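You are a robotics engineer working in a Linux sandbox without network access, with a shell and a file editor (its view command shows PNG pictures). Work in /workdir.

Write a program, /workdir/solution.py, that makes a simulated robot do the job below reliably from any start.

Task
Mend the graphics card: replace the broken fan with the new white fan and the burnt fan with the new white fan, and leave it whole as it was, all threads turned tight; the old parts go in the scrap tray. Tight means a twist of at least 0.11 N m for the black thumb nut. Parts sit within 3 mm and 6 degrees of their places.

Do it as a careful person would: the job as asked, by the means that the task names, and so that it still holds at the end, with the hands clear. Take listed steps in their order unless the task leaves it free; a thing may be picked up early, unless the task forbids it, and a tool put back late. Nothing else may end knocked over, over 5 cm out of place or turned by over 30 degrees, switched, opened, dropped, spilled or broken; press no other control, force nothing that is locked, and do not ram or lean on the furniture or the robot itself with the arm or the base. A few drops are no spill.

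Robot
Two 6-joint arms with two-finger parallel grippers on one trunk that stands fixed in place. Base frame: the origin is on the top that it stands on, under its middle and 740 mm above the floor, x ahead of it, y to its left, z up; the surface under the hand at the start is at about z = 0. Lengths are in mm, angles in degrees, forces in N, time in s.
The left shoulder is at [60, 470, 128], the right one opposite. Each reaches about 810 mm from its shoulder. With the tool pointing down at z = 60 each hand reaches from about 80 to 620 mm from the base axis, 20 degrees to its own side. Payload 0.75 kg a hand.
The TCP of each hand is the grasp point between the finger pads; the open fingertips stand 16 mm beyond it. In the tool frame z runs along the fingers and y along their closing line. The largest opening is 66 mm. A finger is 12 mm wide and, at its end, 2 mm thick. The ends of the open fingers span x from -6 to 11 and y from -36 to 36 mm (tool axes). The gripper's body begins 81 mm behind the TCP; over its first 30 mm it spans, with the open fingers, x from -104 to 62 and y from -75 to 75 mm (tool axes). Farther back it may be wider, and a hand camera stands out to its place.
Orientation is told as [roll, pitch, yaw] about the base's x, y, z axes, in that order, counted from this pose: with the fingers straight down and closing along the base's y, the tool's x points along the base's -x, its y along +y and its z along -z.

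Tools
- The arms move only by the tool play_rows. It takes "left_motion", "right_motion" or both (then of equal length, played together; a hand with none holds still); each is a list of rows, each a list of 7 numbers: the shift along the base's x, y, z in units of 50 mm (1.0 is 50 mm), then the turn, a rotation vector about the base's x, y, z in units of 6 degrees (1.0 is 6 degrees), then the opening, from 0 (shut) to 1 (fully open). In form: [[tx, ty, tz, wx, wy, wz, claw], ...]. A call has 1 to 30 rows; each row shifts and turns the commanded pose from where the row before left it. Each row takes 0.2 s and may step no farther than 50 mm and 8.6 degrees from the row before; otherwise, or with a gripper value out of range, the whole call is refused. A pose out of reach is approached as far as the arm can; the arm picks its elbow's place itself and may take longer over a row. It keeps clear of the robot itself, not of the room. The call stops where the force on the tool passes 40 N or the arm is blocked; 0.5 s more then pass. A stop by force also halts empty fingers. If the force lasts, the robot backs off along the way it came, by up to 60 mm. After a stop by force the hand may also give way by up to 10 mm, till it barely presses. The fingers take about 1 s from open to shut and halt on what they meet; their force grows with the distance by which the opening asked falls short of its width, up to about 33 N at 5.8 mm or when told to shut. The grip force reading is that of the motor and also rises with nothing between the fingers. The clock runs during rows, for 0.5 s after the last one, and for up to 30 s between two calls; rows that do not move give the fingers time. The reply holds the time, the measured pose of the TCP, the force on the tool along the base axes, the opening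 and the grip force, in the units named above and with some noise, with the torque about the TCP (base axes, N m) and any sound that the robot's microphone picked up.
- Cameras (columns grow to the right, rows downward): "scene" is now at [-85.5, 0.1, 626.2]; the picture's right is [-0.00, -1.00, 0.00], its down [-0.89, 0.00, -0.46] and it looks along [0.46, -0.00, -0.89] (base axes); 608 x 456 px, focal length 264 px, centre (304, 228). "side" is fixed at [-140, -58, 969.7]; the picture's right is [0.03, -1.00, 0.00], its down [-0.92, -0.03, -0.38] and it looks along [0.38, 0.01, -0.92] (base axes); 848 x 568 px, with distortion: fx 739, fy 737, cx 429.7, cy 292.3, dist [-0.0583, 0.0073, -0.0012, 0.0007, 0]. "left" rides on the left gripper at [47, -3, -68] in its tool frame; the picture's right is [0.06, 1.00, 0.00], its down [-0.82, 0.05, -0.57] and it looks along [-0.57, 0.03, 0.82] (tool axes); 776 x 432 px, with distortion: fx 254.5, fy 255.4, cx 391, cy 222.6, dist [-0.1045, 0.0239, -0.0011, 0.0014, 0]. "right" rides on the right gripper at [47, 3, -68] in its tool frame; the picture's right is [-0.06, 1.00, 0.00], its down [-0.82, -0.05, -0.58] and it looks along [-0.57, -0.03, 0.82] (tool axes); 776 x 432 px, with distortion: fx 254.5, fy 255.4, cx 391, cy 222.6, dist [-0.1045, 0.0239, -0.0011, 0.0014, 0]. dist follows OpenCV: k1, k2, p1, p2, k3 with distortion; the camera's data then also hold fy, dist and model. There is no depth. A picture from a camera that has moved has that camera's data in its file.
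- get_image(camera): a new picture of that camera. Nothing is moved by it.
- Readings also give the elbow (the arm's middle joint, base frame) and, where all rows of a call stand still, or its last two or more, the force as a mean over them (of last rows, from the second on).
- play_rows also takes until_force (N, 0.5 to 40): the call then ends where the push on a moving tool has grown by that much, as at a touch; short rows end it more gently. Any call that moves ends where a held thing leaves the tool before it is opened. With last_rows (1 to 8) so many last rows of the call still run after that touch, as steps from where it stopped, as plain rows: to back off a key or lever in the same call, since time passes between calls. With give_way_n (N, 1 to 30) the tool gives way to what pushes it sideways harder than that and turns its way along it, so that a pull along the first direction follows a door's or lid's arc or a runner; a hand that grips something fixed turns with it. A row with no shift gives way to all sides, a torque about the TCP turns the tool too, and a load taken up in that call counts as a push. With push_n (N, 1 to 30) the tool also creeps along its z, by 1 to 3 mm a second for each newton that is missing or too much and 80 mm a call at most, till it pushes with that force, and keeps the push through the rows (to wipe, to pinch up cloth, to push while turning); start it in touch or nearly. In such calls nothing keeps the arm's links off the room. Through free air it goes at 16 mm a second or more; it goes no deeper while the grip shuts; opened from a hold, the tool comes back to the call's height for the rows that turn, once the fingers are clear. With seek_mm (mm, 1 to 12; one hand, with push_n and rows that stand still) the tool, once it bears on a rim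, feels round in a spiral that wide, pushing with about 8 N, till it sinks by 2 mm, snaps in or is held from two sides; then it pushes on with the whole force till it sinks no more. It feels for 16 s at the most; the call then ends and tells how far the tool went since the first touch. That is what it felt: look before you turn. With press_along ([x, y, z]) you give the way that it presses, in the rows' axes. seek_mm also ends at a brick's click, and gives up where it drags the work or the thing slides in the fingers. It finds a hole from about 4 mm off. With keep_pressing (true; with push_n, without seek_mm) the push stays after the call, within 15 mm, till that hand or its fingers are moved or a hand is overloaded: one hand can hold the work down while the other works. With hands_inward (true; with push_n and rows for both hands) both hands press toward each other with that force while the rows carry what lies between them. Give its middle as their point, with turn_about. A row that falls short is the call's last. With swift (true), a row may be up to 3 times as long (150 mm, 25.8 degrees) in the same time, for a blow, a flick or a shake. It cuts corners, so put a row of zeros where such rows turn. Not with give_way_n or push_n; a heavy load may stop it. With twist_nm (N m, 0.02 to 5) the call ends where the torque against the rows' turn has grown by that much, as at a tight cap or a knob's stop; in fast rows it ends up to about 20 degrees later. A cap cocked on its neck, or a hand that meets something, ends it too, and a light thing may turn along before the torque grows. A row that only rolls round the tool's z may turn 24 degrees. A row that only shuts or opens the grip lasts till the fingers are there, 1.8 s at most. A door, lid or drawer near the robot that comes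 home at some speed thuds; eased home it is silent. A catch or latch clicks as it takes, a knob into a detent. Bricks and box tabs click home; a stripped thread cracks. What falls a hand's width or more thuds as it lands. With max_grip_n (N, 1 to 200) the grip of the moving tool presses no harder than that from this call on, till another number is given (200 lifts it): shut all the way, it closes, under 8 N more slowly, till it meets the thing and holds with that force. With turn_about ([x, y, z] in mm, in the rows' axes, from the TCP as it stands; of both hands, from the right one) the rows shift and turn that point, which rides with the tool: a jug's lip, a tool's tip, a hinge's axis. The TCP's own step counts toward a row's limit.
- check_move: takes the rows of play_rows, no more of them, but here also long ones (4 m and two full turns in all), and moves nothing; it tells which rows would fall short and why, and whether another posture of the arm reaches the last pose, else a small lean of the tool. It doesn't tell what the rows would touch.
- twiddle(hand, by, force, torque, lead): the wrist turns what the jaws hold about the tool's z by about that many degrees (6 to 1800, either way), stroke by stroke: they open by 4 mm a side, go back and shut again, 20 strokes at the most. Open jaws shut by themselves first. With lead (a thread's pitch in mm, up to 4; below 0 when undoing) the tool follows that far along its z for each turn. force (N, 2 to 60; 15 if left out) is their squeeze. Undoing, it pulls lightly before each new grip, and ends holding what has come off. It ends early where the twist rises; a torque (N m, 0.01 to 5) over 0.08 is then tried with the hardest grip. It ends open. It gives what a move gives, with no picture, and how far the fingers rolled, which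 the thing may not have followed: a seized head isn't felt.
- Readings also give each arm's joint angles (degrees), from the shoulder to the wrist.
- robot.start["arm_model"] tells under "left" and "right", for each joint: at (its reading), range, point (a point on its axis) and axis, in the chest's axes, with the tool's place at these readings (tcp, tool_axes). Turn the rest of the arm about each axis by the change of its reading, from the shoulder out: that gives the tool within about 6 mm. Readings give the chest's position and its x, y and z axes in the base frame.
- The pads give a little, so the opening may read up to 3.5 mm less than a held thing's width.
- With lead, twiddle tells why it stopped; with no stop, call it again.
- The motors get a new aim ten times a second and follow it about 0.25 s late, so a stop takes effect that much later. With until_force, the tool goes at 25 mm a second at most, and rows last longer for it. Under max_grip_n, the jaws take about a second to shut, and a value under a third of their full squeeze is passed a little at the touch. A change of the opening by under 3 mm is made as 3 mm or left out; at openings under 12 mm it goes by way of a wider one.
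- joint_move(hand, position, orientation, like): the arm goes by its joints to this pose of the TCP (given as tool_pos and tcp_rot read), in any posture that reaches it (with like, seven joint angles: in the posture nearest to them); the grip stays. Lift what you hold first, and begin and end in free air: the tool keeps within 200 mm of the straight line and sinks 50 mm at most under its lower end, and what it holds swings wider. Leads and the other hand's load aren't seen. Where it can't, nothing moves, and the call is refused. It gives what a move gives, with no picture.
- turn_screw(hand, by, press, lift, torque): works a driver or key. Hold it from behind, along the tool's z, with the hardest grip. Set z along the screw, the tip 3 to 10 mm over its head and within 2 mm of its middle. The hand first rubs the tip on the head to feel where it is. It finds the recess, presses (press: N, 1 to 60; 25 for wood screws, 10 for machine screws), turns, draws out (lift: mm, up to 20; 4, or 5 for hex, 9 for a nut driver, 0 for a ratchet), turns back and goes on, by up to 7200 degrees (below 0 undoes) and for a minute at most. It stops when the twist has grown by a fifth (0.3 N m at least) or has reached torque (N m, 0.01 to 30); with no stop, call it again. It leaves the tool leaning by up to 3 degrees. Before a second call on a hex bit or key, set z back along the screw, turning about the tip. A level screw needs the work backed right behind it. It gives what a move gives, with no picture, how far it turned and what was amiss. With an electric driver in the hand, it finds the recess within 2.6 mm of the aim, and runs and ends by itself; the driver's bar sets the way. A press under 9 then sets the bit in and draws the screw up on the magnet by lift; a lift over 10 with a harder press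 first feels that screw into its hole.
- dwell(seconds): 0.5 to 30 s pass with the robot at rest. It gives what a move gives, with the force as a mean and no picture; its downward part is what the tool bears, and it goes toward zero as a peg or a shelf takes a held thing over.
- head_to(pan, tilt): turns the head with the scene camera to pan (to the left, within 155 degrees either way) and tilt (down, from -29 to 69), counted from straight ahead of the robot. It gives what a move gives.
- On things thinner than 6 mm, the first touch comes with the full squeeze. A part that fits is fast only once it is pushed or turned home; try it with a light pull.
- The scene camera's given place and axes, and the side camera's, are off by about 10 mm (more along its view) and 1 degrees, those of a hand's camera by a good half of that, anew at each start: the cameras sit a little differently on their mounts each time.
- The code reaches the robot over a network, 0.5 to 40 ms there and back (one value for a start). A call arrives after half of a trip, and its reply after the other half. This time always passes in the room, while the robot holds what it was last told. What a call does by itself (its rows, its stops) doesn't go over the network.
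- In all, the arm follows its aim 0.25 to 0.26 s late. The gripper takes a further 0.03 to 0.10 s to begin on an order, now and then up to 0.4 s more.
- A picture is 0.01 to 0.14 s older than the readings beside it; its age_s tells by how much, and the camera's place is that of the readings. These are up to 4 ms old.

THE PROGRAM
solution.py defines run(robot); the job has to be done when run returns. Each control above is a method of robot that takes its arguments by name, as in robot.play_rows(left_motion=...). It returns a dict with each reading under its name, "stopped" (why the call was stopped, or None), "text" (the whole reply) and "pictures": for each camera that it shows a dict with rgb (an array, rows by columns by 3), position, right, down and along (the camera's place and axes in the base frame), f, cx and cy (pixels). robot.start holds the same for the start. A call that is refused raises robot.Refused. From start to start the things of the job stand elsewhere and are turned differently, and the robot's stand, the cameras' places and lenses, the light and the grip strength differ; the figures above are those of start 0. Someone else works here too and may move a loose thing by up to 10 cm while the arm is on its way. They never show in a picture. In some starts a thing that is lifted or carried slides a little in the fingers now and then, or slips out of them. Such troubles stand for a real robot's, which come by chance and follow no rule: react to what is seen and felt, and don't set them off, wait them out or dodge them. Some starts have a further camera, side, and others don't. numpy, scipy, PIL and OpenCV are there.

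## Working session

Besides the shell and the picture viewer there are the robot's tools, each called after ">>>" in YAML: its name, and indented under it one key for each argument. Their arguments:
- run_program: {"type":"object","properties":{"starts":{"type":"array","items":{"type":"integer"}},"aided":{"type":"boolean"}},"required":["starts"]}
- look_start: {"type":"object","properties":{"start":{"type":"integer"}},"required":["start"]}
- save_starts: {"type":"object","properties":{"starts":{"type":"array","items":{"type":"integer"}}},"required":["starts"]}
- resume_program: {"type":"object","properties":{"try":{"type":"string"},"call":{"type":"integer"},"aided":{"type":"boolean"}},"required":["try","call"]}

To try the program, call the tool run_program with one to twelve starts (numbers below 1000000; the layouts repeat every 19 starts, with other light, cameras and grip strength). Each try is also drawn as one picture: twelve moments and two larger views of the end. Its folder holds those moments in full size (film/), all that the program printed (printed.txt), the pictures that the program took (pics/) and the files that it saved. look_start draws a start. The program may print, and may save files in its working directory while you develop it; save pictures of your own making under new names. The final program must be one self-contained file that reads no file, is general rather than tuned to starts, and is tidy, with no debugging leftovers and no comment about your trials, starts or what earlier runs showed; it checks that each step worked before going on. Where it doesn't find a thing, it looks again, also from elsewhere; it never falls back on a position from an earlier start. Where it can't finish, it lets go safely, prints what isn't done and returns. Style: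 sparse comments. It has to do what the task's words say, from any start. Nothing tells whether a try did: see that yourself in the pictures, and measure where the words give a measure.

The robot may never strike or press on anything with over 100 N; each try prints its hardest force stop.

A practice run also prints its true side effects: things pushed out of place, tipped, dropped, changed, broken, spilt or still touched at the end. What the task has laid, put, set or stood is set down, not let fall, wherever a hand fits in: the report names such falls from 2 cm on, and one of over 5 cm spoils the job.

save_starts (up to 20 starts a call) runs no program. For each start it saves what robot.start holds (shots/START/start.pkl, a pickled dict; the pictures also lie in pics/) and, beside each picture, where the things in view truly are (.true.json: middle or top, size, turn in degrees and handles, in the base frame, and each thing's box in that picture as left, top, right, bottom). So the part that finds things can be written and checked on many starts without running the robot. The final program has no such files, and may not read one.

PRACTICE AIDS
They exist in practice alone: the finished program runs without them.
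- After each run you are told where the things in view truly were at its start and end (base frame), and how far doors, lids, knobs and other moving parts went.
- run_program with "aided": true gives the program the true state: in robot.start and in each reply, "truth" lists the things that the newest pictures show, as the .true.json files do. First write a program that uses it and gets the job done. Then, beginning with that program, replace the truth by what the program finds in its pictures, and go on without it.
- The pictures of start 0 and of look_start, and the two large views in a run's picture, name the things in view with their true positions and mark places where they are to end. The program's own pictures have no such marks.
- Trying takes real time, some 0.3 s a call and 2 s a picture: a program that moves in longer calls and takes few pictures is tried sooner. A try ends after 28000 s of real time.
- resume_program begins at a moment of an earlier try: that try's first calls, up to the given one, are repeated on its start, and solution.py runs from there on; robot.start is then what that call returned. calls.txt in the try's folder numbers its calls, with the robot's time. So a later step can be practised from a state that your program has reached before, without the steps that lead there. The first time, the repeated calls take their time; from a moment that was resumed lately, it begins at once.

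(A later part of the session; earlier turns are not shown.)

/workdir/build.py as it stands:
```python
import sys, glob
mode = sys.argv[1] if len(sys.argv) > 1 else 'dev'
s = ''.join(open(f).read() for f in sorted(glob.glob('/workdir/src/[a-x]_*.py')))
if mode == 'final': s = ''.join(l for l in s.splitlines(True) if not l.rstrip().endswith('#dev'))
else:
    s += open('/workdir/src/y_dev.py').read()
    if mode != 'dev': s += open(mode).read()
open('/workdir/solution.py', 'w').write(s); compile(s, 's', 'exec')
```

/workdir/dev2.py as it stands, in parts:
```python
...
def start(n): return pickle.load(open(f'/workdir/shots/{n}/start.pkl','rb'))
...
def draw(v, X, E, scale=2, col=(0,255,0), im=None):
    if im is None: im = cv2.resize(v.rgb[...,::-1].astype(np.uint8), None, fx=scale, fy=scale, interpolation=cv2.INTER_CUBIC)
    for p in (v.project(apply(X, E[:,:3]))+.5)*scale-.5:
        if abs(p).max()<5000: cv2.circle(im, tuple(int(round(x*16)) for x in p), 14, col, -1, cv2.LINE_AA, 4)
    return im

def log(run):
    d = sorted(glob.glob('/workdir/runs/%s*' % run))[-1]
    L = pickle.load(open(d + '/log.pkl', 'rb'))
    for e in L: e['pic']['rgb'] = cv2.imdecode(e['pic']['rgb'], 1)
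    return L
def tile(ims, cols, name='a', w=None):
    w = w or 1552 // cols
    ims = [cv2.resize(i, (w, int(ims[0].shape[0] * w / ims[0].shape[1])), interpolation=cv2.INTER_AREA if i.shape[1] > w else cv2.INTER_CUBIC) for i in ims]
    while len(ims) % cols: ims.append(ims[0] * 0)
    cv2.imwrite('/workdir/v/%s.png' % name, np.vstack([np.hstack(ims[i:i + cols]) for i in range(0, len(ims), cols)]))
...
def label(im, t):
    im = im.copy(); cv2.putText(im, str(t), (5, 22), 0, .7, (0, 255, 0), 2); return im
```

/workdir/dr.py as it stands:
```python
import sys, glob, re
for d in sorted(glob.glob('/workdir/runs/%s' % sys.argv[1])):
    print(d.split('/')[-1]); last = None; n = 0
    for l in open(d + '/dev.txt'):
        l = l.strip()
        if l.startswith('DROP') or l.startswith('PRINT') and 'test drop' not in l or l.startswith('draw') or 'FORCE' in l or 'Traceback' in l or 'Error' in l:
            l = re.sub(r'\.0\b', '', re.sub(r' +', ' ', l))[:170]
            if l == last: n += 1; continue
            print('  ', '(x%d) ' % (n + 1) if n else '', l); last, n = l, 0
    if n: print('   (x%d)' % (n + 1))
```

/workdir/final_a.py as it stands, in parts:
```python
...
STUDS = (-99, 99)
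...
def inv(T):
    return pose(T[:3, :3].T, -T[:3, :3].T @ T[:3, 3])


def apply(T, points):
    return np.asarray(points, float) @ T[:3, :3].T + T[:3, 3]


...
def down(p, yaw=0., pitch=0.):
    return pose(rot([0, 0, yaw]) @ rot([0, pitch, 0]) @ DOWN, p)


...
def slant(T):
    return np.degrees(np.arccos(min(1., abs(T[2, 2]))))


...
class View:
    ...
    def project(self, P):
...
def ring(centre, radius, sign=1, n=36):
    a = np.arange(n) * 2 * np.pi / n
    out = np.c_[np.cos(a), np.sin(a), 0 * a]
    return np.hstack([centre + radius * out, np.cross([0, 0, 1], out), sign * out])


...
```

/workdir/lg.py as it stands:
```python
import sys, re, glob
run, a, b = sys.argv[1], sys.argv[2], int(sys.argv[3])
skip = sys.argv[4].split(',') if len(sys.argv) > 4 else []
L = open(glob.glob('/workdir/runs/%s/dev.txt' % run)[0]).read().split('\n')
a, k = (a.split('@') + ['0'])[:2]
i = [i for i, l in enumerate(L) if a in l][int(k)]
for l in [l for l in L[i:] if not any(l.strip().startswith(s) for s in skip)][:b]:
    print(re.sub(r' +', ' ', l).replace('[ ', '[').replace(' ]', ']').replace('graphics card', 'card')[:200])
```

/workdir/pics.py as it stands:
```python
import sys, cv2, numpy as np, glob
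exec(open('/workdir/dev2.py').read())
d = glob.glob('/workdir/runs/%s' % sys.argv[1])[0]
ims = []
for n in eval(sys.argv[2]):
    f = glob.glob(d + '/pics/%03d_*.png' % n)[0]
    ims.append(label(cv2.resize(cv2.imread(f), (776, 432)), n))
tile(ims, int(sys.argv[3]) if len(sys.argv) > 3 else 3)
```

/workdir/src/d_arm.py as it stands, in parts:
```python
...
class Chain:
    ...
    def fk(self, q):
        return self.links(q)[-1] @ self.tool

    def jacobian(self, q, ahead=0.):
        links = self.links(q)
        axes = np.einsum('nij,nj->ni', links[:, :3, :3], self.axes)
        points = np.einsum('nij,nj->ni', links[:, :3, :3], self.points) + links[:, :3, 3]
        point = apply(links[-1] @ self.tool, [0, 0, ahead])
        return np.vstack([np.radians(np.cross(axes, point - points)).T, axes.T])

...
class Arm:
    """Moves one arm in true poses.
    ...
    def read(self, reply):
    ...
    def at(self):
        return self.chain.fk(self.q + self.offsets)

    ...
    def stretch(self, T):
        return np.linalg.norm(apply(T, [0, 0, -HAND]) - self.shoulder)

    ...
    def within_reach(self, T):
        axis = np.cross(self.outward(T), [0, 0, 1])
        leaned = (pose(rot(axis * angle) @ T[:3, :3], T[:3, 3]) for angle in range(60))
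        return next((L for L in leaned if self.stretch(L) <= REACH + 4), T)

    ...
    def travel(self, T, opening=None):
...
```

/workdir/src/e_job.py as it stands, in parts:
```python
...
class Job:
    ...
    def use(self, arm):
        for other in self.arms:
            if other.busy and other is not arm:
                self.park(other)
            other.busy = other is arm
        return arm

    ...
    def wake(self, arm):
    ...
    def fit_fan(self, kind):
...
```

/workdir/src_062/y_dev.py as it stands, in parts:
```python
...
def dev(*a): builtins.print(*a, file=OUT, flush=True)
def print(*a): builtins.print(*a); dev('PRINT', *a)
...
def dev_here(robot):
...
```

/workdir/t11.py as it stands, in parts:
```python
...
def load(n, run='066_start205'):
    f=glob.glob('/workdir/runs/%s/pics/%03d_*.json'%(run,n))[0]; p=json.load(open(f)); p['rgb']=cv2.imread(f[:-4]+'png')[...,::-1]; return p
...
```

View /workdir/v/a.png

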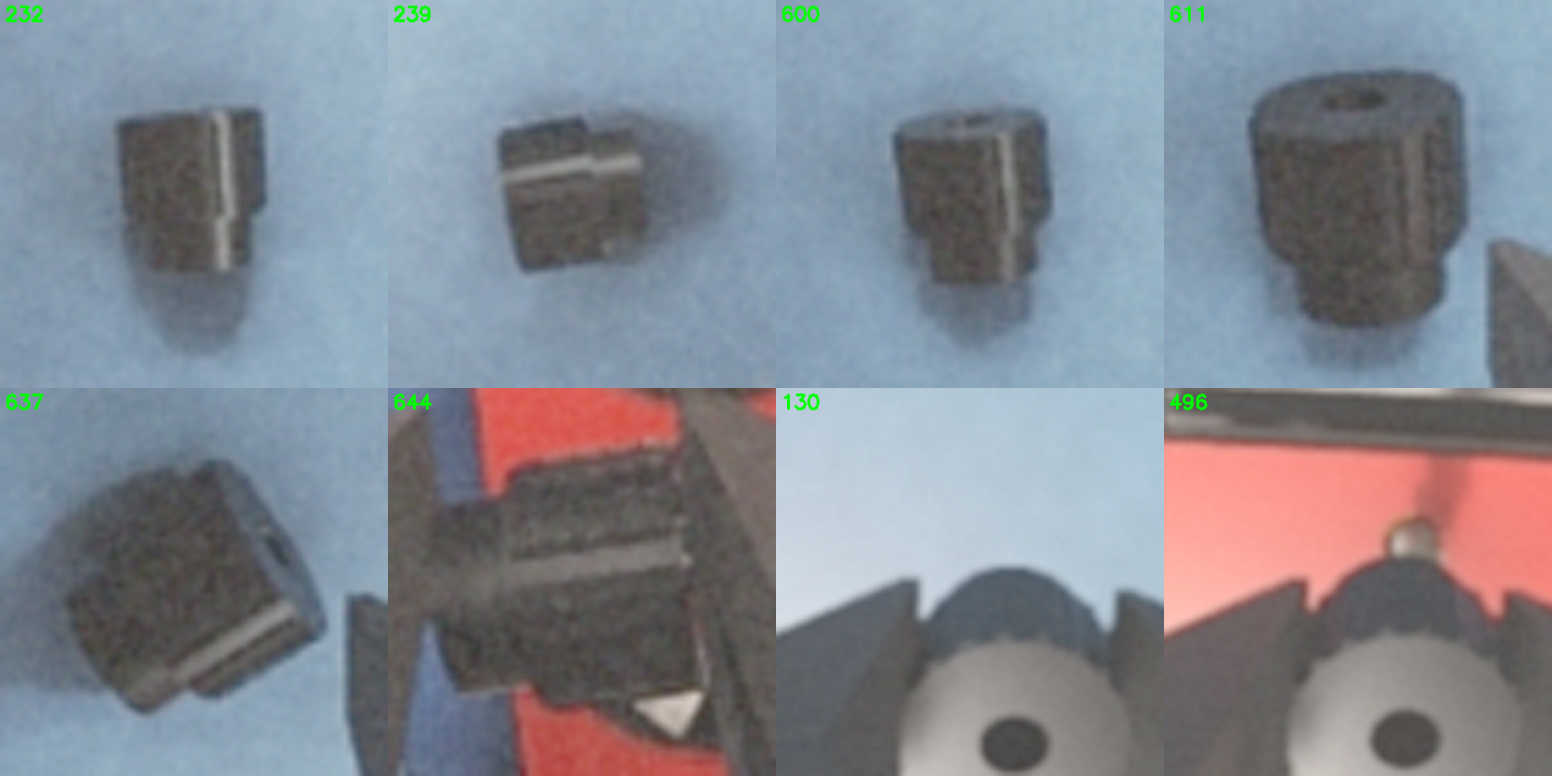

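```bash
cd /workdir; python3 dr.py '067*'; python3 lg.py 067_start203 'STEP put_on_nut' 75 call,TEXT; python3 - <<'E'
import pickle
s=pickle.load(open('/workdir/shots/209/start.pkl','rb')); print(s['arm_model']['left']['range'])
E
```

```text
067_start200
    FORCE 280.1 [5.6, 9.3, 19.2]
    PRINT put_on_nut: the thumb nut is not to be seen
    PRINT The graphics card is mended.
067_start203
    FORCE 155.2 [-2.1, 9.1, 21.7]
    PRINT take_off_shroud: the shroud slipped out of the fingers
    PRINT put_on_shroud: the shroud slipped out of the fingers
    FORCE 550.5 [-0.3, 8.2, 21.6]
    PRINT put_on_nut: the thumb nut does not take the thread
    PRINT The graphics card is mended.
067_start205
    PRINT The graphics card is mended.
067_start206
    PRINT fit_fan: the new fan is stuck
    PRINT fit_fan: the fingers meet something beside the new fan
    PRINT The graphics card is mended.
067_start209
    FORCE 402.8 [-7.1, -2, 20.9]
    PRINT The graphics card is mended.
STEP put_on_nut thumb nut t 603.1
 plan 0 left yaw 0 pitch 0 [0. 0.]
 look #78 left thumb nut [(1.04, [1.0, 2.0, 0.0, 0.0])] [(36, 1.0, 0.3), (36, 1.0, 0.3)] off [-0. 0.5 0.3 -1.7 0.9 -0.3] T [125.4 211.1 1.3 -76.4 0.]
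 plan 0 left yaw 0 pitch 0 [0. 0.]
 look #79 left thumb nut [(0.98, [-1.0, 1.0, 0.0, 0.0])] [(36, 1.0, 0.3), (36, 1.0, 0.3)] off [-0. 0.5 0.3 -1.7 0.9 -0.3] T [125. 211.4 1.4 -76.4 0.]
 settle 1 [-0.18 0.02 0.87 0.23 -0.04 0.12]
 settle 5 [0.35 -0.45 0.26 0.14 -0.2 0.17]
 look #80 left card [(0.82, [-2.0, 2.0, 0.0, 0.0])] [(88, 1.0, 0.2)] off [-0.1 0.4 0.2 -1.6 0.9 -0.3] T [192.5 26.6 -0. -81.3 0.]
 look #81 left card [(0.82, [-2.0, 0.0, 0.0, 0.0])] [(107, 1.0, 0.1)] off [-0. 0.4 0.1 -1.7 0.8 -0.2] T [192.3 26.3 -0. -81.2 0.]
 inspect thumb nut [0] 19 0.95 [0.51 -0.15 1.07 0.01 0.03 -0.]
 settle 1 [-0.15 0.2 0.8 0.19 0.08 0.64]
 over [-0.14 -0.12 7.3 0.1 -0.58 0.64]
 over [-0.18 -0.18 5.22 -0.02 -0.28 0.54]
 settle 1 [0.08 0.25 -0.3 0.17 0.19 0.34]
 over [0.21 -0.43 6.19 -0.02 -0.57 0.34]
 over [-0.36 -0.68 2.52 -0.24 -0.07 0.03]
 settle 2 [0.1 -0.21 0.62 0.21 -0.01 0.34]
 over [-0.6 0.29 7.11 0.18 -0.57 0.34]
 over [-1.15 -0.72 2.25 -0.14 0.13 0.04]
 settle 2 [-0.45 0. -0.12 -0.09 -0.05 0.23]
 over [1.02 0.16 6.38 0.18 -0.87 0.23]
 over [1.16 0.03 6.28 0.17 -0.77 -0.06]
 settle 3 [0.39 -0.12 -0.59 0.38 0.23 -0.06]
 over [-0.14 -0.88 5.91 -0.03 -0.37 -0.06]
 over [-0.86 -0.77 2.15 -0.15 0.14 -0.36]
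 settle 3 [-0.24 -0.32 -0.06 0.25 -0.3 0.25]
 over [-0.29 1.08 6.43 0.48 -0.57 0.25]
 over [0.87 1.27 6.51 0.58 -0.87 0.14]
 settle 2 [0.43 -0.08 0.27 -0.27 -0.19 0.13]
 over [1.78 -0.1 6.76 0.28 -1.07 0.13]
 over [2.07 -0.14 6.66 0.27 -1.06 -0.17]
 settle 3 [-0.39 -0.09 -0.11 0.66 -0.36 0.16]
 over [-1.54 -0.98 6.38 0.59 -0.18 0.16]
 over [-1.12 -1.08 2.12 0.36 0.43 -0.45]
 settle 3 [-0.02 0.23 0.74 0. -0.64 -0.05]
 over [0.65 1.8 7.22 0.78 -0.86 -0.05]
 over [0.61 1.4 6.44 0.77 -0.66 -0.25]
PRINT put_on_nut: the thumb nut does not take the thread
STEP put_on_nut thumb nut t 670.8
 look #83 left card [(0.83, [0.0, 0.0, 0.0, 0.0])] [(85, 1.0, 0.2)] off [0. 0.4 0.1 -1.7 0.9 -0.2] T [192.1 26. -0. -81.2 0.]
 look #84 left card [(0.83, [-2.0, -0.0, 0.0, 0.0])] [(110, 1.0, 0.1)] off [0. 0.3 0.3 -1.7 0.7 -0.2] T [191.7 26. 0. -81.1 0.]
 inspect thumb nut [0] 19 0.95 [-0.22 0.04 0.89 -0.01 -0.03 0.]
 settle 2 [-0.38 0.04 0.56 0.03 -0.09 0.15]
 over [0.02 -0.33 7.06 0.23 -0.76 0.15]
 over [-1.24 -0.62 0.75 0.01 0.34 0.14]
 pull 0.03 6.4 -7
 pulled 0.18 0.06
 follow 0.13
 settle 6 [0.33 0.08 -0.14 0.85 0.67 0.11]
 follow -0.08
 follow -0.09
 settle 1 [0.11 0.24 0.08 0.91 0.45 0.1]
 follow 0.16
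 follow 0.08
 settle 2 [0.04 -0.17 -0.5 0.87 0.17 -0.01]
 follow -0.2
 follow 0.42
 settle 1 [-0.2 0.12 0. 1. 0.25 -0.4]
 follow -0.2
 follow -0.2
 settle 4 [0.22 -0.08 0.06 0.78 0.62 -0.1]
 follow -0.06
 follow -0.04
 settle 2 [-0.2 0.27 0.33 0.3 0.39 0.18]
 follow 0.02
 follow -0.07
 settle 0 [0.35 0.18 0.04 0.15 0.13 -0.]
 follow -0.13
 twist 2150 0.08 0.12
 twist 2164 0.19 0.12
 twist 2168 0.21 0.12
STEP put_on_nut thumb nut t 783.6
 plan 1 right yaw -15 pitch 0 [0. 0.]
 look #88 right thumb nut [(0.97, [0.0, -2.0, 0.0, 0.0])] [(35, 0.97, 0.4), (35, 0.97, 0.4)] off [0. 0.7 0.1 -1. -1.1 1.2] T [96.1 -115.8 0.2 85.1 0.]
 plan 1 right yaw -15 pitch 0 [0. 0.]
[[-175.0, 175.0], [-104.0, 70.0], [0.0, 0.0], [2.0, 178.0], [-175.0, 175.0], [-105.0, 126.0], [-175.0, 175.0]]
```

```bash
cd /workdir; ls runs/066_start200/pics | grep png | tail -62 | tr '\n' ' '; python3 lg.py 067_start206 'STEP fit_fan@1' 60 call,TEXT
```

```text
307_left.png 309_left.png 311_left.png 313_left.png 321_left.png 340_left.png 346_left.png 347_left.png 350_right.png 352_right.png 354_right.png 364_right.png 367_right.png 375_right.png 379_scene.png 381_left.png 383_left.png 385_left.png 387_left.png 399_left.png 412_left.png 417_left.png 418_left.png 420_left.png 422_left.png 425_left.png 427_left.png 434_left.png 449_left.png 455_left.png 457_left.png 464_left.png 466_left.png 468_left.png 480_left.png 569_left.png 571_left.png 582_left.png 584_left.png 586_left.png 650_left.png 652_left.png 654_left.png 716_left.png 724_left.png 726_left.png 737_left.png 739_left.png 741_left.png 799_left.png 801_left.png 803_left.png 868_left.png 877_left.png 879_left.png 887_left.png 889_left.png 891_left.png 940_left.png 942_left.png 944_left.png 968_left.png STEP fit_fan burnt t 446.6
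 candidates new fan [(0.83, [207.0, 145.0]), (0.77, [245.0, -105.0]), (0.76, [190.0, -342.0]), (0.74, [245.0, -42.0]), (0.54, [517.0, 593.0])]
 plan 24 right yaw 180 pitch 21 [3. -0.]
 look #56 right card [(0.59, [3.0, -2.0, 0.0, 0.0])] [(93, 0.97, 0.2)] off [0.3 -0.1 -0.4 1.8 0.8 2.2] T [233.3 -84.7 -0. -87.2 0.]
 look #57 right card [(0.97, [1.0, 1.0, 0.0, 0.0])] [(89, 0.97, 0.2)] off [0.4 -0.1 -0.4 1.8 0.7 2.2] T [233.4 -84.2 -0. -87.2 0.]
 FELL SHORT [0.32 -1.55 0.93 -0.14 -1.3 0.87]
 look #58 right new fan [(0.68, [-16.0, -5.0, 0.0, 30.0]), (0.53, [18.0, 15.0, 0.0, 30.0])] [(40, 1.0, 0.5), (20, 0.8, 0.6)] off [0.4 -0.3 -0.5 1.9 0.6 2.2] T [216.1 162.5 3.6 -106.1 0.2]
 NOT SEEN look #59 right new fan [] []
 candidates new fan [(0.17, [271.0, 244.0]), (0.16, [222.0, 258.0]), (0.03, [308.0, 210.0]), (0.02, [218.0, 308.0]), (0.02, [169.0, 279.0])]
 candidates new fan [(0.82, [207.0, 145.0]), (0.33, [361.0, 115.0]), (0.23, [163.0, 129.0]), (0.22, [223.0, 44.0]), (0.2, [185.0, 189.0])]
 look #62 right new fan [(0.8, [-8.0, -17.0, 0.0, -15.0]), (0.59, [32.0, -29.0, 0.0, -15.0])] [(40, 1.0, 0.5), (20, 0.67, 0.7)] off [0.5 -0.3 -0.5 1.9 0.6 2.2] T [215.1 162.8 3.9 164. 0.]
 look #63 right new fan [(1.0, [-1.0, -0.0, 0.0, 0.0]), (0.47, [40.0, -0.0, 0.0, 0.0])] [(40, 1.0, 0.4), (20, 0.5, 0.6)] off [0.5 -0.3 -0.5 1.9 0.6 2.2] T [215.4 162.7 3.9 163.9 0.1]
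 plan 24 right yaw 180 pitch 24 [3. -0.]
 look #64 right new fan [(0.84, [-1.0, 1.0, 0.0, 0.0])] [(35, 0.88, 0.4)] off [0.5 -0.3 -0.5 1.9 0.6 2.3] T [216.6 162.7 4. -106.3 0.3]
 settle 2 [-0.44 -0.72 -0.04 -0.64 0.23 0.16]
 settle 6 [0.11 -0.46 -1.49 -0.38 0.05 0.16]
PRINT fit_fan: the new fan is stuck
STEP fit_fan burnt t 503.2
 NOT SEEN look #65 left new fan OVER [(0.93, [-4.0, 15.0, 12.0, 0.0]), (0.89, [-6.0, 13.0, 24.0, 0.0])] [(63, 0.58, 0.6), (63, 0.58, 0.6)]
 look #65 left new fan [(0.87, [-4.0, 14.0, 12.0, 0.0])] [(40, 1.0, 0.7)] off [0.3 0.7 -0.9 -1.4 -0.2 1.2] T [226.5 143.2 9.5 -105.9 8.5]
 plan 9 left yaw 0 pitch 0 [3. 0.]
 plan 9 left yaw 0 pitch 0 [3. 0.]
 plan 9 left yaw 0 pitch 0 [3. 0.]
 spot new fan left 46 [120. 176.] -80
 plan 9 left yaw 0 pitch 0 [3. 0.]
 look #66 left new fan [(0.96, [1.0, -0.0, 0.0, 0.0])] [(40, 1.0, 0.3)] off [0.3 0.7 -0.9 -1.4 -0.2 1.2] T [226.4 143. 9.4 -105.9 9.4]
 settle 1 [-0.58 0.44 -1.09 0.37 -0.4 0.26]
 settle 1 [-0.39 -0.14 0.38 -0.12 0.08 -0.15]
 inspect new fan [0] 36 0.9 [0.14 0.01 0.08 -0.01 -0.49 -0.05]
 put new fan [1.95 -2.55 0.63 -0.9 -0.31 -0.12]
 plan 23 right yaw 180 pitch 21 [3. -0.]
 look #68 right card [(0.89, [-2.0, -0.0, 0.0, 0.0])] [(90, 0.98, 0.2)] off [0.5 -0.2 -0.3 1.8 0.9 2.3] T [232.3 -84.7 -0. -87.2 0.]
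 look #69 right card [(0.96, [0.0, 0.0, 0.0, 0.0])] [(93, 0.97, 0.2)] off [0.5 -0.2 -0.3 1.8 0.8 2.3] T [232.5 -84.6 -0. -87.2 0.]
 NOT SEEN look #70 right new fan [] []
 candidates new fan [(0.11, [208.0, 262.0]), (0.02, [227.0, 316.0]), (0.02, [170.0, 293.0]), (0.01, [127.0, 306.0]), (0.01, [59.0, 272.0])]
 candidates new fan [(0.87, [107.0, 158.0]), (0.16, [162.0, 132.0]), (0.13, [206.0, 257.0]), (0.12, [193.0, 216.0]), (0.12, [224.0, 110.0])]
 look #73 right new fan [(0.6, [-10.0, -9.0, 0.0, -45.0]), (0.55, [19.0, 20.0, 0.0, -45.0])] [(40, 1.0, 0.5), (20, 0.67, 0.7)] off [0.5 -0.5 -0.4 1.8 0.7 2.3] T [105.8 174. -0.7 -169.1 0.2]
 plan 23 right yaw 180 pitch 21 [3. -0.]
 look #74 right new fan [(0.97, [-1.0, 1.0, 0.0, 0.0])] [(34, 0.85, 0.3)] off [0.5 -0.5 -0.4 1.8 0.7 2.3] T [106.4 174.8 -0.7 -79.3 0.1]
 settle 7 [-0.46 0.85 1.02 -0.7 0.88 -0.04]
PRINT fit_fan: the fingers meet something beside the new fan
STEP fit_fan burnt t 570.9
 plan 30 left yaw -90 pitch 21 [0. 3.]
 look #75 left card [(0.82, [2.0, 13.0, 0.0, -1.0])] [(35, 0.97, 0.2)] off [0.3 0.7 -0.9 -1.5 -0.4 1.2] T [246.2 -87.3 -0. -88.1 0.]
 look #76 left card [(0.87, [-0.0, -1.0, 0.0, 1.0])] [(30, 0.94, 0.2)] off [0.3 0.6 -0.9 -1.4 -0.3 1.2] T [246. -87. -0. -88.1 0.]
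 look #77 left new fan [(0.79, [5.0, 15.0, 0.0, 0.0]), (0.47, [5.0, -26.0, 0.0, 0.0])] [(40, 1.0, 0.4), (20, 0.5, 0.7)] off [0.3 0.7 -0.7 -1.5 -0.5 1.2] T [122. 174.3 0.1 -80.1 0.1]
 plan 80 left yaw 90 pitch 21 [-0. -3.]
 look #78 left new fan [(0.96, [0.0, 0.0, 0.0, 0.0])] [(39, 0.97, 0.4)] off [0.2 0.6 -0.7 -1.4 -0.5 1.2] T [121.7 174.2 0. -80.2 0.2]
 settle 1 [0.35 0.48 1.38 0.07 -0.29 0.32]
 settle 2 [-0.38 -0.03 -0.1 0.13 -0.2 0.24]
 inspect new fan [0] 37 0.92 [0.23 -0.01 -0.18 -0.14 -0.1 0.02]
 settle 2 [-0.01 -0.46 -0.61 0.16 0.38 0.2]
 over [1.06 -0.53 7.88 -1.85 -2.28 0.2]
 over [1.63 -2.35 4.84 -2.45 -2.37 0.08]
 over [1.13 -1.57 4.26 -2.25 -2.28 0.1]
 over [0.14 0.1 1.92 -2.26 -2.37 -0.02]
 over [0. 0.11 1.93 -2.26 -2.28 0.02]
 over [0. 0.11 1.93 -2.26 -2.28 0.02]
 over [0. 0.1 1.75 -2.06 -2.28 -0.]
 inspect new fan [0] 38 0.95 [-0.01 -0.03 -0.01 -0.08 -0.21 0.02]
```

```bash
cd /workdir; python3 - <<'E'
exec(open('/workdir/dev2.py').read())
L=log('067_start206')
for i in (56,57,58,59,62,63,64,70,73,74,75,76): print(i,L[i]['h'],L[i]['q'],L[i]['at'][:3,3],slant(L[i]['at']).round())
E
grep -n "TEXT" runs/067_start206/dev.txt | cut -c1-330 | head -20; python3 pics.py 066_start200 '[569,571,582,584,586,650,652,654,716]' 3
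```

```text
56 right [ 65.46  13.38  87.01  -1.88  78.62 -29.13] [234.38 -82.58 155.28] 1.0
57 right [ 63.59  10.65  98.94  -1.89  70.06 -31.23] [ 234.53 -112.46  114.4 ] 0.0
58 right [75.15 48.1  39.41 -1.6  68.76 28.28] [219.25 152.84 120.11] 24.0
59 right [75.18 48.04 42.17 -1.78 60.51 -0.15] [223.75 169.83 114.86] 29.0
62 right [75.24 46.48 41.37 -2.07 69.18 73.73] [218.05 146.04 124.66] 23.0
63 right [74.88 46.72 43.14 -1.67 63.1  88.89] [223.86 158.99 119.24] 27.0
64 right [75.99 50.56 48.4  -3.33 57.61  1.54] [215.47 156.92  48.57] 24.0
70 right [ 84.38  47.19  42.47  -1.95  62.02 -16.82] [118.73 181.4  117.13] 28.0
73 right [84.89 46.35 41.96 -1.84 68.01 28.14] [111.19 165.34 124.61] 24.0
74 right [ 83.29  53.98  42.33   4.45  64.08 -21.01] [109.71 171.38  42.99] 21.0
75 left [ 72.96  42.67  41.31   1.44  79.25 -15.29] [ 235.32 -111.49  147.77] 18.0
76 left [ 72.88  45.27  43.16   1.2   67.86 -16.39] [ 246.01 -141.4   122.17] 24.0
```

View /workdir/v/a.png

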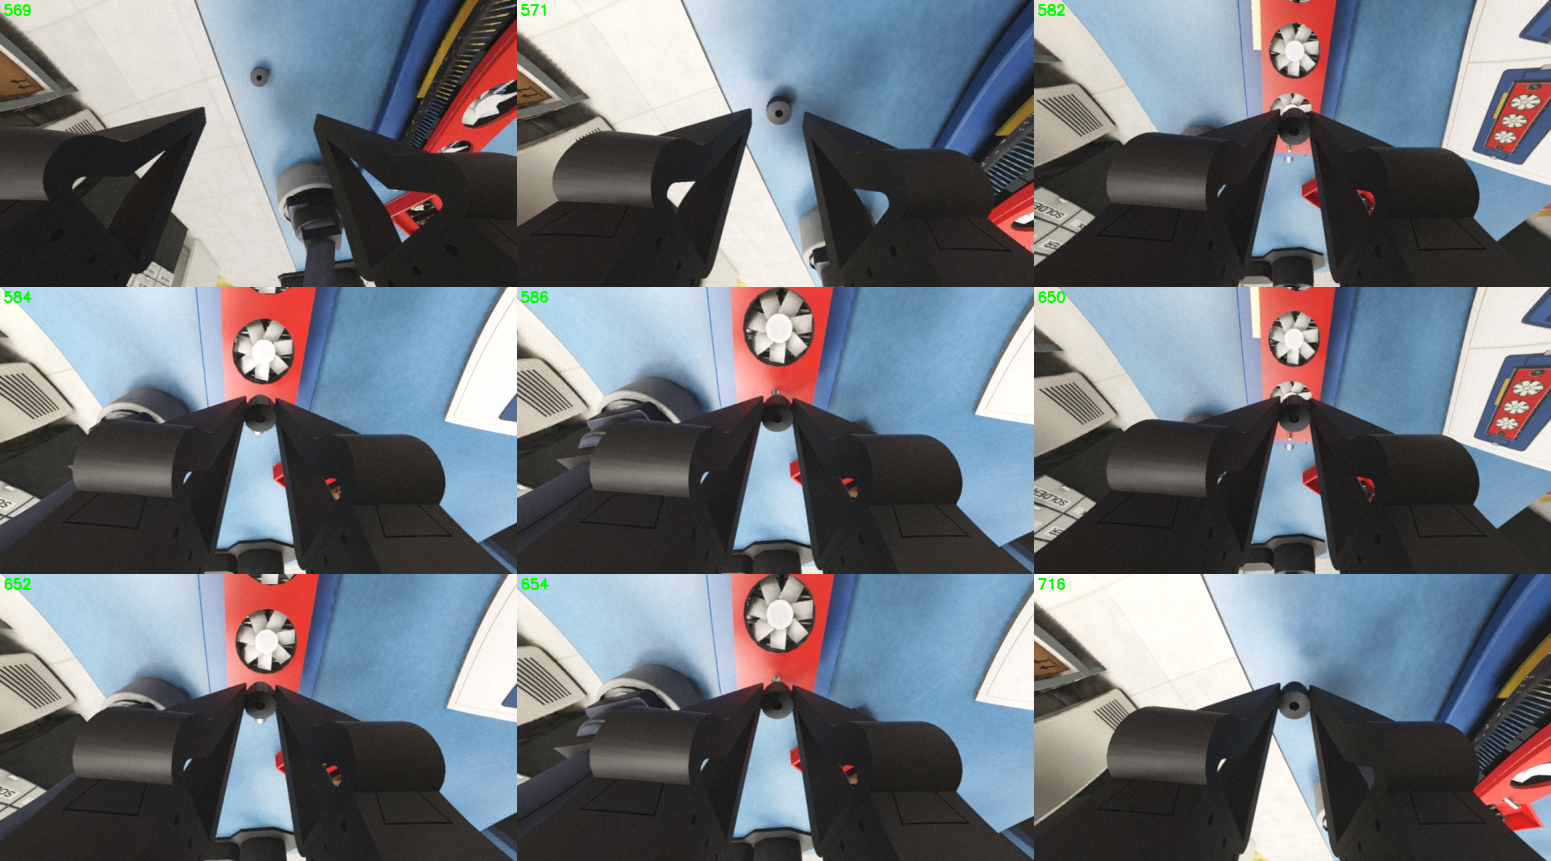

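```bash
cd /workdir; python3 - <<'E'
import glob,re,numpy as np
for f in sorted(glob.glob('runs/05[57]*/dev.txt')+glob.glob('runs/067*/dev.txt')):
    t=open(f).read(); out=[]
    for part in t.split('STEP put_on_nut')[1:]:
        o=[list(map(float,m.split()))[:3] for m in re.findall(r'over \[(.*?)\]',part)][1::2]
        if o: out.append(' '.join('%.1f'%a[2] for a in o))
    print(f.split('/')[1], ' | '.join(out))
E
grep -A1 "STEP fit_fan burnt" runs/067_start206/dev.txt | head -2
cat > exp_r.py <<'E'

def main(robot):
    job = dev_here(robot); real = Arm.play
    def play(arm, aims, opening=None):
        try: real(arm, aims, opening)
        finally: dev('      play', len(aims), 'aim', arm.aim, 'aim-q', arm.aim - arm.q, 'at', arm.at()[:3, 3], round(arm.stretch(arm.chain.fk(arm.aim))), arm.r[arm.hand + '_ft_force'], arm.width)
    Arm.play = play
    try: job.fit_fan('burnt')
    except Trouble as t: print(t)
E
python3 build.py exp_r.py
```

```text
055_start26 5.5 5.2 1.3 | 0.6
055_start27 
055_start29 1.0 | 1.1
055_start31 -0.0 | 0.1
055_start35 0.1 | 3.6 0.3
055_start36 4.2 4.4 -0.2 | -0.3
055_start37 0.5 | 3.5 -0.9
055_start38 1.0 | 0.5
057_start39 5.2 5.0 0.9 | 0.0
057_start40 4.3 4.5 3.7 4.7 4.5 0.1 | 2.8 0.3
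057_start41 5.5 5.2 5.1 5.3 5.3 5.2 5.1 0.9 | 2.8 -0.7
057_start42 0.1 | 4.7 0.6
057_start43 3.1 -0.1 | 0.2
057_start44 1.8 | 4.6 4.5 4.5 3.8 4.4 4.4 0.3
057_start46 0.6 | 3.3 4.9 0.8
057_start47 0.1 | 4.5 0.3
057_start49 5.0 4.9 4.8 4.8 4.1 5.0 4.9 0.5 | -0.5
057_start51 4.3 4.4 -0.1 | -0.7
057_start52 0.1 | 0.3
057_start53 0.1 | 0.1
067_start200 0.7 | 4.2 3.9 2.9 4.1 3.9 4.0 4.0 -0.2
067_start203 5.2 2.5 2.2 6.3 2.1 6.5 6.7 2.1 6.4 | 0.8 | -0.7
067_start205 4.8 5.0 0.7 | -0.2
067_start206 0.0 | -0.1
067_start209 -0.0 | -0.4
STEP fit_fan burnt t 446.6
   call 335
```

>>> resume_program:
  try: "067_start206"
  call: 335
  aided: true

```text
start 206: the program ran to its end; ended at 494 s after 33 calls; force stops 0; side effects: none; picture: runs/069_start206/film.png
truly, at the start (base frame, mm): clamped graphics card middle [241.0, -88.0, 36.0], turned -88.0 degrees; white fan middle [252.0, 239.0, 10.0], turned -107.0 degrees; white fan middle [241.0, -88.0, 54.0], turned -88.0 degrees; white fan middle [227.0, 159.0, 10.0], turned -107.0 degrees; red shroud middle [241.0, -88.0, 59.0], turned -88.0 degrees; black thumb nut middle [238.0, 11.0, 72.0], turned -88.0 degrees; black thumb nut middle [244.0, -187.0, 72.0], turned -88.0 degrees; broken fan middle [239.0, -30.0, 54.0], turned -88.0 degrees; burnt fan middle [243.0, -146.0, 54.0], turned -88.0 degrees; vga scrap top [223.0, -379.0, 4.0], turned -67.0 degrees; orange staff t-shirt middle [327.0, 597.0, 48.0], its own corners (two of the hem, then the upper outer ends) [[336.0, 503.0, 8.0], [308.0, 607.0, 6.0], [457.0, 517.0, 16.0], [268.0, 528.0, 5.0]], the middle of its top edge [360.0, 708.0, 8.0], 12% lying open; wash basket middle [350.0, 605.0, 35.0], turned -90.0 degrees; scrap tray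 middle [223.0, -379.0, 14.0], turned -67.0 degrees; spares tray middle [239.0, 199.0, 6.0], turned -107.0 degrees; graphics card leaflet middle [478.0, -69.0, 133.0], turned -89.0 degrees
truly, at the end (base frame, mm): clamped graphics card middle [241.0, -88.0, 36.0], turned -88.0 degrees; white fan middle [239.0, -30.0, 54.0], turned -89.0 degrees; white fan middle [241.0, -88.0, 54.0], turned -88.0 degrees; white fan middle [225.0, 152.0, 10.0], turned -109.0 degrees; red shroud middle [109.0, -161.0, 5.0], turned -90.0 degrees; black thumb nut middle [128.0, 72.0, 9.0], turned -30.0 degrees; black thumb nut middle [25.0, -188.0, 9.0], turned 48.0 degrees; broken fan middle [208.0, -338.0, 10.0], turned -67.0 degrees; burnt fan middle [238.0, -414.0, 10.0], turned 113.0 degrees; vga scrap top [223.0, -379.0, 4.0], turned -67.0 degrees; spares tray middle [234.0, 202.0, 6.0], turned -110.0 degrees; orange staff t-shirt middle [327.0, 597.0, 48.0], its own corners (two of the hem, then the upper outer ends) [[336.0, 503.0, 8.0], [308.0, 607.0, 6.0], [457.0, 517.0, 16.0], [268.0, 528.0, 5.0]], the middle of its top edge [360.0, 708.0, 8.0], 12% lying open; wash basket middle [350.0, 605.0, 35.0], turned -90.0 degrees; graphics card leaflet middle [478.0, -69.0, 133.0], turned -89.0 degrees
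the new fan is stuck
```

```bash
cd /workdir; d=$(ls -d runs/* | tail -1); echo $d; grep -v "look\|cand" $d/dev.txt | sed 's/  */ /g; s/\[ /[/g; s/ \]/]/g' | tail -24
cat > t12.py <<'E'
exec(open('/workdir/dev2.py').read())
import re
def cases():
    for f in sorted(glob.glob('runs/05[7]*/dev.txt')+glob.glob('runs/067*/dev.txt')):
        t=open(f).read(); run=f.split('/')[1]; L=None
        for part in t.split('STEP put_on_nut')[1:]:
            o=[list(map(float,m.split()))[:3] for m in re.findall(r'over \[(.*?)\]',part)][1::2]
            ids=[int(i) for i in re.findall(r'look #(\d+) \w+ graphics card',part)]
            if o and ids and o[-1][2]<1.9:
                L=L or log(run); yield run,L,ids,o
if __name__=='__main__':
    ims=[]
    for run,L,ids,o in list(cases())[:20]:
        for i in (ids[-1],ids[-1]+1):
            e=L[i]; v=View(e['pic']); T=L[ids[-1]]['T']; X=inv(e['at']@e['M'])@T
            x=min(STUDS,key=lambda x:np.linalg.norm(apply(T,[x,0,0])[:2]-L[ids[-1]+1]['at'][:2,3]))
            u,w=v.project(apply(X,[x,0,68])).round().astype(int)
            im=draw(v,X,np.vstack([ring([x,0,63],2,n=8),ring([x,0,73],2,n=8)]),scale=4)
            ims.append(label(im[4*(w-25):4*(w+25),4*(u-25):4*(u+25)],len(o)))
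    tile(ims,8)
E
python3 t12.py
```

```text
runs/069_start206
 play 14 aim [65.21 12.57 86.57 -1.72 78.21 -29.64] aim-q [-0.16 -0.51 -0.63 0.11 -0.42 -0.21] at [234.14 -84.01 152.37] 480 [-2.7, -6.6, -1.5] 65.9
 play 4 aim [63.04 9.53 98.97 -1.74 69.74 -31.22] aim-q [-0.56 -1.39 0.3 0.27 -0.51 -0.33] at [235.48 -112.78 113.83] 437 [1.9, 6.5, 0.8] 65.9
 play 10 aim [75.46 46.16 40.19 -1.7 67.33 29.24] aim-q [0.28 -1.51 0.72 -0.18 -1.36 0.75] at [219.02 152.61 121.96] 587 [-3.1, -12.6, -1.0] 65.9
 FELL SHORT [0.28 -1.51 0.72 -0.18 -1.36 0.75]
 play 5 aim [75.48 46.06 42.02 -1.77 59.88 -0.41] aim-q [0.3 -2.23 0.32 0.06 -0.45 -0.21] at [224.34 171.6 115.59] 584 [2.4, 8.6, 0.7] 65.9
 play 5 aim [76.33 33.37 41.44 -1.7 65.51 -2.47] aim-q [0.51 -1.62 -1.82 -0.09 0.24 -0.22] at [209.31 144.03 245.73] 585 [-0.3, -1.5, -3.7] 65.9
 play 18 aim [6.48 -21.81 109.34 -1.75 91.68 4.62] aim-q [-0.1 -0.19 -1. -0.38 0.05 0.03] at [300.44 -438.61 239.55] 397 [-4.1, 0.7, -4.3] 65.9
 play 19 aim [75.64 45.26 41.73 -2.01 68.12 74.07] aim-q [0.22 -0.96 -0.28 0.21 -0.57 0.14] at [216.53 146.07 123.93] 585 [-3.2, -14.6, -2.2] 65.9
 play 4 aim [74.48 46.48 41.24 -1.57 63.4 89.14] aim-q [-0.3 -0.85 -0.17 -0.07 -0.82 0.62] at [225.13 160.22 122.21] 585 [-2.3, -9.7, -1.0] 65.9
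 plan 24 right yaw 180 pitch 24 [3. -0.]
 play 15 aim [75.97 49.96 48.41 -3.02 57.09 0.99] aim-q [0.15 -0.17 -0.74 0.01 0.11 -0.27] at [216.89 156.37 49.24] 574 [1.1, 1.9, 2.7] 65.9
 play 2 aim [75.93 50.76 48.56 -2.67 55.16 0.54] aim-q [0.11 -0.41 -0.93 0.13 0.07 -0.58] at [216.76 159.45 38.06] 574 [1.4, 3.0, 2.7] 65.9
 settle 1 [0.38 -0.2 0.4 0.06 0.5 -0.31]
 play 6 aim [75.93 52.02 48.9 -2.72 54.11 0.61] aim-q [0.12 -0.62 -0.64 -0.11 -0.14 -0.24] at [216.25 159.48 22.28] 573 [-1.3, -4.1, 2.2] 65.9
 settle 0 [-0.21 -0.32 -0.96 -0.02 0.6 -0.1]
 play 1 aim [75.93 52.02 48.9 -2.72 54.11 0.61] aim-q [0.12 -0.78 -0.45 0.12 0.23 -0.1] at [217.36 160.98 22.26] 573 [1.1, 6.2, 5.2] 48.8
 play 8 aim [75.92 49.49 48.89 -2.73 54.86 0.53] aim-q [0.06 -2.65 -0.27 0.04 -0.27 -0.05] at [216.17 159.22 29.26] 573 [1.4, 7.4, -2.5] 48.8
 play 6 aim [75.92 49.49 48.88 -2.73 55.71 0.41] aim-q [0.07 -2.57 -0.57 0.03 -0.5 -0.1] at [215.24 154.75 26.74] 573 [-0.9, 0.6, -3.8] 48.8
 play 7 aim [75.92 49.17 48.88 -2.72 56.93 0.33] aim-q [0.08 -2.39 -0.53 0. -0.01 0.16] at [214.89 153.51 31.64] 573 [2.7, 10.5, -2.9] 48.8
 play 5 aim [75.92 49.15 48.87 -2.69 57.4 0.01] aim-q [0.05 -2.12 -0.84 -0.04 0.27 0.04] at [214.09 152.3 32.74] 573 [4.1, 14.6, -0.9] 48.8
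 play 5 aim [75.92 48.96 49.13 -2.61 57.52 -0.21] aim-q [0.04 -2.23 -0.75 0.04 0.19 -0.17] at [213.68 151.1 32.24] 573 [3.1, 11.8, -1.9] 48.8
 play 1 aim [75.85 50.23 49.55 -2.59 57.19 -0.38] aim-q [0.01 -0.96 -0.6 0.04 0.24 -0.02] at [214.11 151.12 31.04] 572 [0.6, 5.3, 2.2] 48.8
 play 1 aim [75.85 50.23 49.55 -2.59 57.19 -0.38] aim-q [0.02 -0.89 -1.08 0.05 0.55 -0.04] at [213.95 150.24 29.13] 572 [0.7, 1.7, 0.0] 63.7
PRINT the new fan is stuck
```

View /workdir/v/a.png

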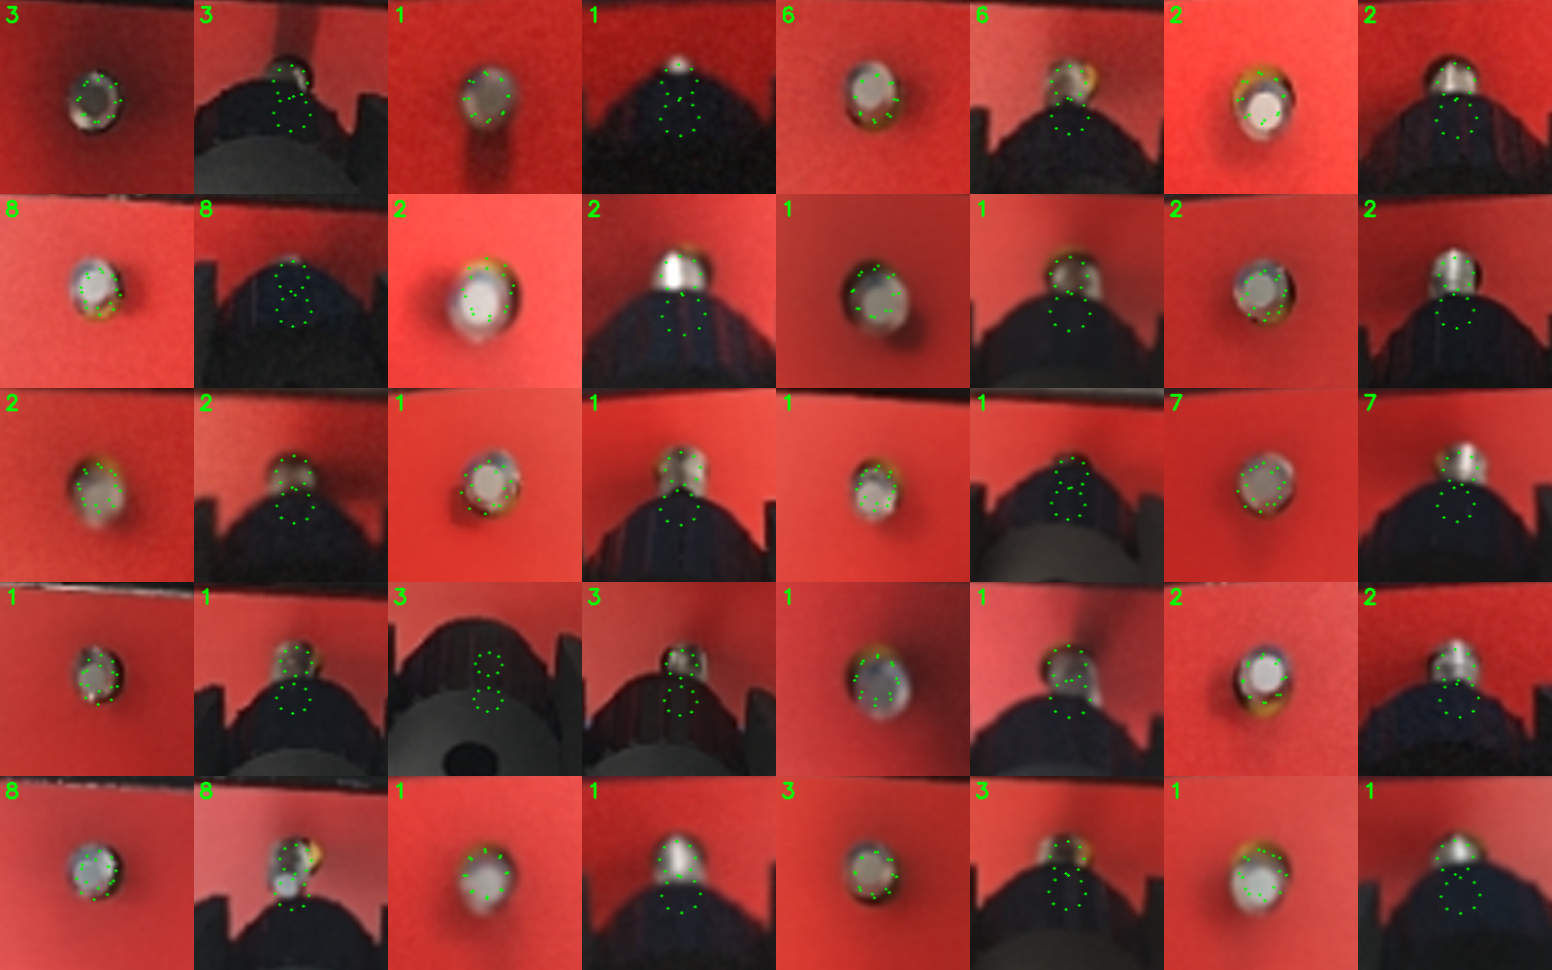

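```bash
cd /workdir; cat > exp_s.py <<'E'

def main(robot):
    job = Job(robot)
    for arm in job.arms: job.wake(arm)
    for arm in job.arms:
        job.use(arm); side = np.sign(arm.shoulder[1])
        for r in (250, 400, 520, 600, 670):
            T = arm.within_reach(down([60 + r * .27, side * (470 - r * .96), 150], -side * 74)); arm.travel(T)
            out = []
            for j in (1, 2):
                e = np.eye(6)[j]; miss = {1: [], -1: []}
                for s in (-1, 1, 1, -1, -1, 1):
                    base = arm.aim
                    for k in range(3):
                        arm.play([arm.aim + s * e * .9] * 2)
                        if k: miss[s].append((arm.aim - arm.q)[j])
                out += ['j', j, np.round(miss[1], 2), np.round(miss[-1], 2)]
            J = arm.chain.jacobian(arm.q)
            dev('FR', arm.hand, r, J[2, 1:3].round(1), *out)
E
python3 build.py exp_s.py
```

```text
(no output)
```

>>> run_program:
  starts: [206,203]
  aided: true

```text
start 206: the program ran to its end; ended at 365 s after 379 calls; force stops 0; side effects: none; picture: runs/070_start206/film.png
truly, at the start (base frame, mm): clamped graphics card middle [241.0, -88.0, 36.0], turned -88.0 degrees; white fan middle [252.0, 239.0, 10.0], turned -107.0 degrees; white fan middle [241.0, -88.0, 54.0], turned -88.0 degrees; white fan middle [227.0, 159.0, 10.0], turned -107.0 degrees; red shroud middle [241.0, -88.0, 59.0], turned -88.0 degrees; black thumb nut middle [238.0, 11.0, 72.0], turned -88.0 degrees; black thumb nut middle [244.0, -187.0, 72.0], turned -88.0 degrees; broken fan middle [239.0, -30.0, 54.0], turned -88.0 degrees; burnt fan middle [243.0, -146.0, 54.0], turned -88.0 degrees; vga scrap top [223.0, -379.0, 4.0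], turned -67.0 degrees; orange staff t-shirt middle [327.0, 597.0, 48.0], its own corners (two of the hem, then the upper outer ends) [[336.0, 503.0, 8.0], [308.0, 607.0, 6.0], [457.0, 517.0, 16.0], [268.0, 528.0, 5.0]], the middle of its top edge [360.0, 708.0, 8.0], 12% lying open; wash basket middle [350.0, 605.0, 35.0], turned -90.0 degrees; scrap tray middle [223.0, -379.0, 14.0], turned -67.0 degrees; spares tray middle [239.0, 199.0, 6.0], turned -107.0 degrees; graphics card leaflet middle [478.0, -69.0, 133.0], turned -89.0 degrees
truly, at the end (base frame, mm): clamped graphics card middle [241.0, -88.0, 36.0], turned -88.0 degrees; white fan middle [252.0, 239.0, 10.0], turned -107.0 degrees; white fan middle [241.0, -88.0, 54.0], turned -88.0 degrees; white fan middle [227.0, 159.0, 10.0], turned -107.0 degrees; red shroud middle [241.0, -88.0, 59.0], turned -88.0 degrees; black thumb nut middle [238.0, 11.0, 72.0], turned -88.0 degrees; black thumb nut middle [244.0, -187.0, 72.0], turned -88.0 degrees; broken fan middle [239.0, -30.0, 54.0], turned -88.0 degrees; burnt fan middle [243.0, -146.0, 54.0], turned -88.0 degrees; vga scrap top [223.0, -379.0, 4.0], turned -67.0 degrees; spares tray middle [239.0, 199.0, 6.0], turned -107.0 degrees; orange staff t-shirt middle [327.0, 597.0, 48.0], its own corners (two of the hem, then the upper outer ends) [[336.0, 503.0, 8.0], [308.0, 607.0, 6.0], [457.0, 517.0, 16.0], [268.0, 528.0, 5.0]], the middle of its top edge [360.0, 708.0, 8.0], 12% lying open; wash basket middle [350.0, 605.0, 35.0], turned -90.0 degrees; graphics card leaflet middle [478.0, -69.0, 133.0], turned -89.0 degrees

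start 203: the program ran to its end; ended at 362 s after 379 calls; force stops 0; side effects: none; picture: runs/070_start203/film.png
truly, at the start (base frame, mm): clamped graphics card middle [191.0, 23.0, 36.0], turned -81.0 degrees; white fan middle [196.0, 369.0, 10.0], turned -82.0 degrees; white fan middle [191.0, 23.0, 54.0], turned -81.0 degrees; white fan middle [208.0, 286.0, 10.0], turned -82.0 degrees; red shroud middle [191.0, 23.0, 59.0], turned -81.0 degrees; black thumb nut middle [176.0, 121.0, 72.0], turned -81.0 degrees; black thumb nut middle [206.0, -75.0, 72.0], turned -81.0 degrees; broken fan middle [182.0, 80.0, 54.0], turned -81.0 degrees; burnt fan middle [200.0, -34.0, 54.0], turned -81.0 degrees; vga scrap top [207.0, -289.0, 4.0], turned -119.0 degrees; graphics card leaflet middle [437.0, 11.0, 133.0], turned -85.0 degrees; scrap tray middle [207.0, -289.0, 14.0], turned -119.0 degrees; spares tray middle [202.0, 328.0, 6.0], turned -82.0 degrees; yellow cloth middle [293.0, -587.0, 18.0], its own corners [[178.0, -602.0, 2.0], [280.0, -582.0, 1.0], [345.0, -509.0, 6.0], [255.0, -639.0, 2.0]], 22% lying open
truly, at the end (base frame, mm): clamped graphics card middle [191.0, 23.0, 36.0], turned -81.0 degrees; white fan middle [196.0, 369.0, 10.0], turned -82.0 degrees; white fan middle [191.0, 23.0, 54.0], turned -81.0 degrees; white fan middle [208.0, 286.0, 10.0], turned -82.0 degrees; red shroud middle [191.0, 23.0, 59.0], turned -81.0 degrees; black thumb nut middle [176.0, 121.0, 72.0], turned -81.0 degrees; black thumb nut middle [206.0, -75.0, 72.0], turned -81.0 degrees; broken fan middle [182.0, 80.0, 54.0], turned -81.0 degrees; burnt fan middle [200.0, -34.0, 54.0], turned -81.0 degrees; vga scrap top [207.0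, -289.0, 4.0], turned -119.0 degrees; spares tray middle [202.0, 328.0, 6.0], turned -82.0 degrees; graphics card leaflet middle [437.0, 11.0, 133.0], turned -85.0 degrees; orange staff t-shirt middle [327.0, 697.0, 48.0], its own corners (two of the hem, then the upper outer ends) [[336.0, 603.0, 8.0], [308.0, 707.0, 6.0], [457.0, 617.0, 16.0], [268.0, 628.0, 5.0]], the middle of its top edge [360.0, 808.0, 8.0], 12% lying open; wash basket middle [350.0, 705.0, 35.0], turned -90.0 degrees
```

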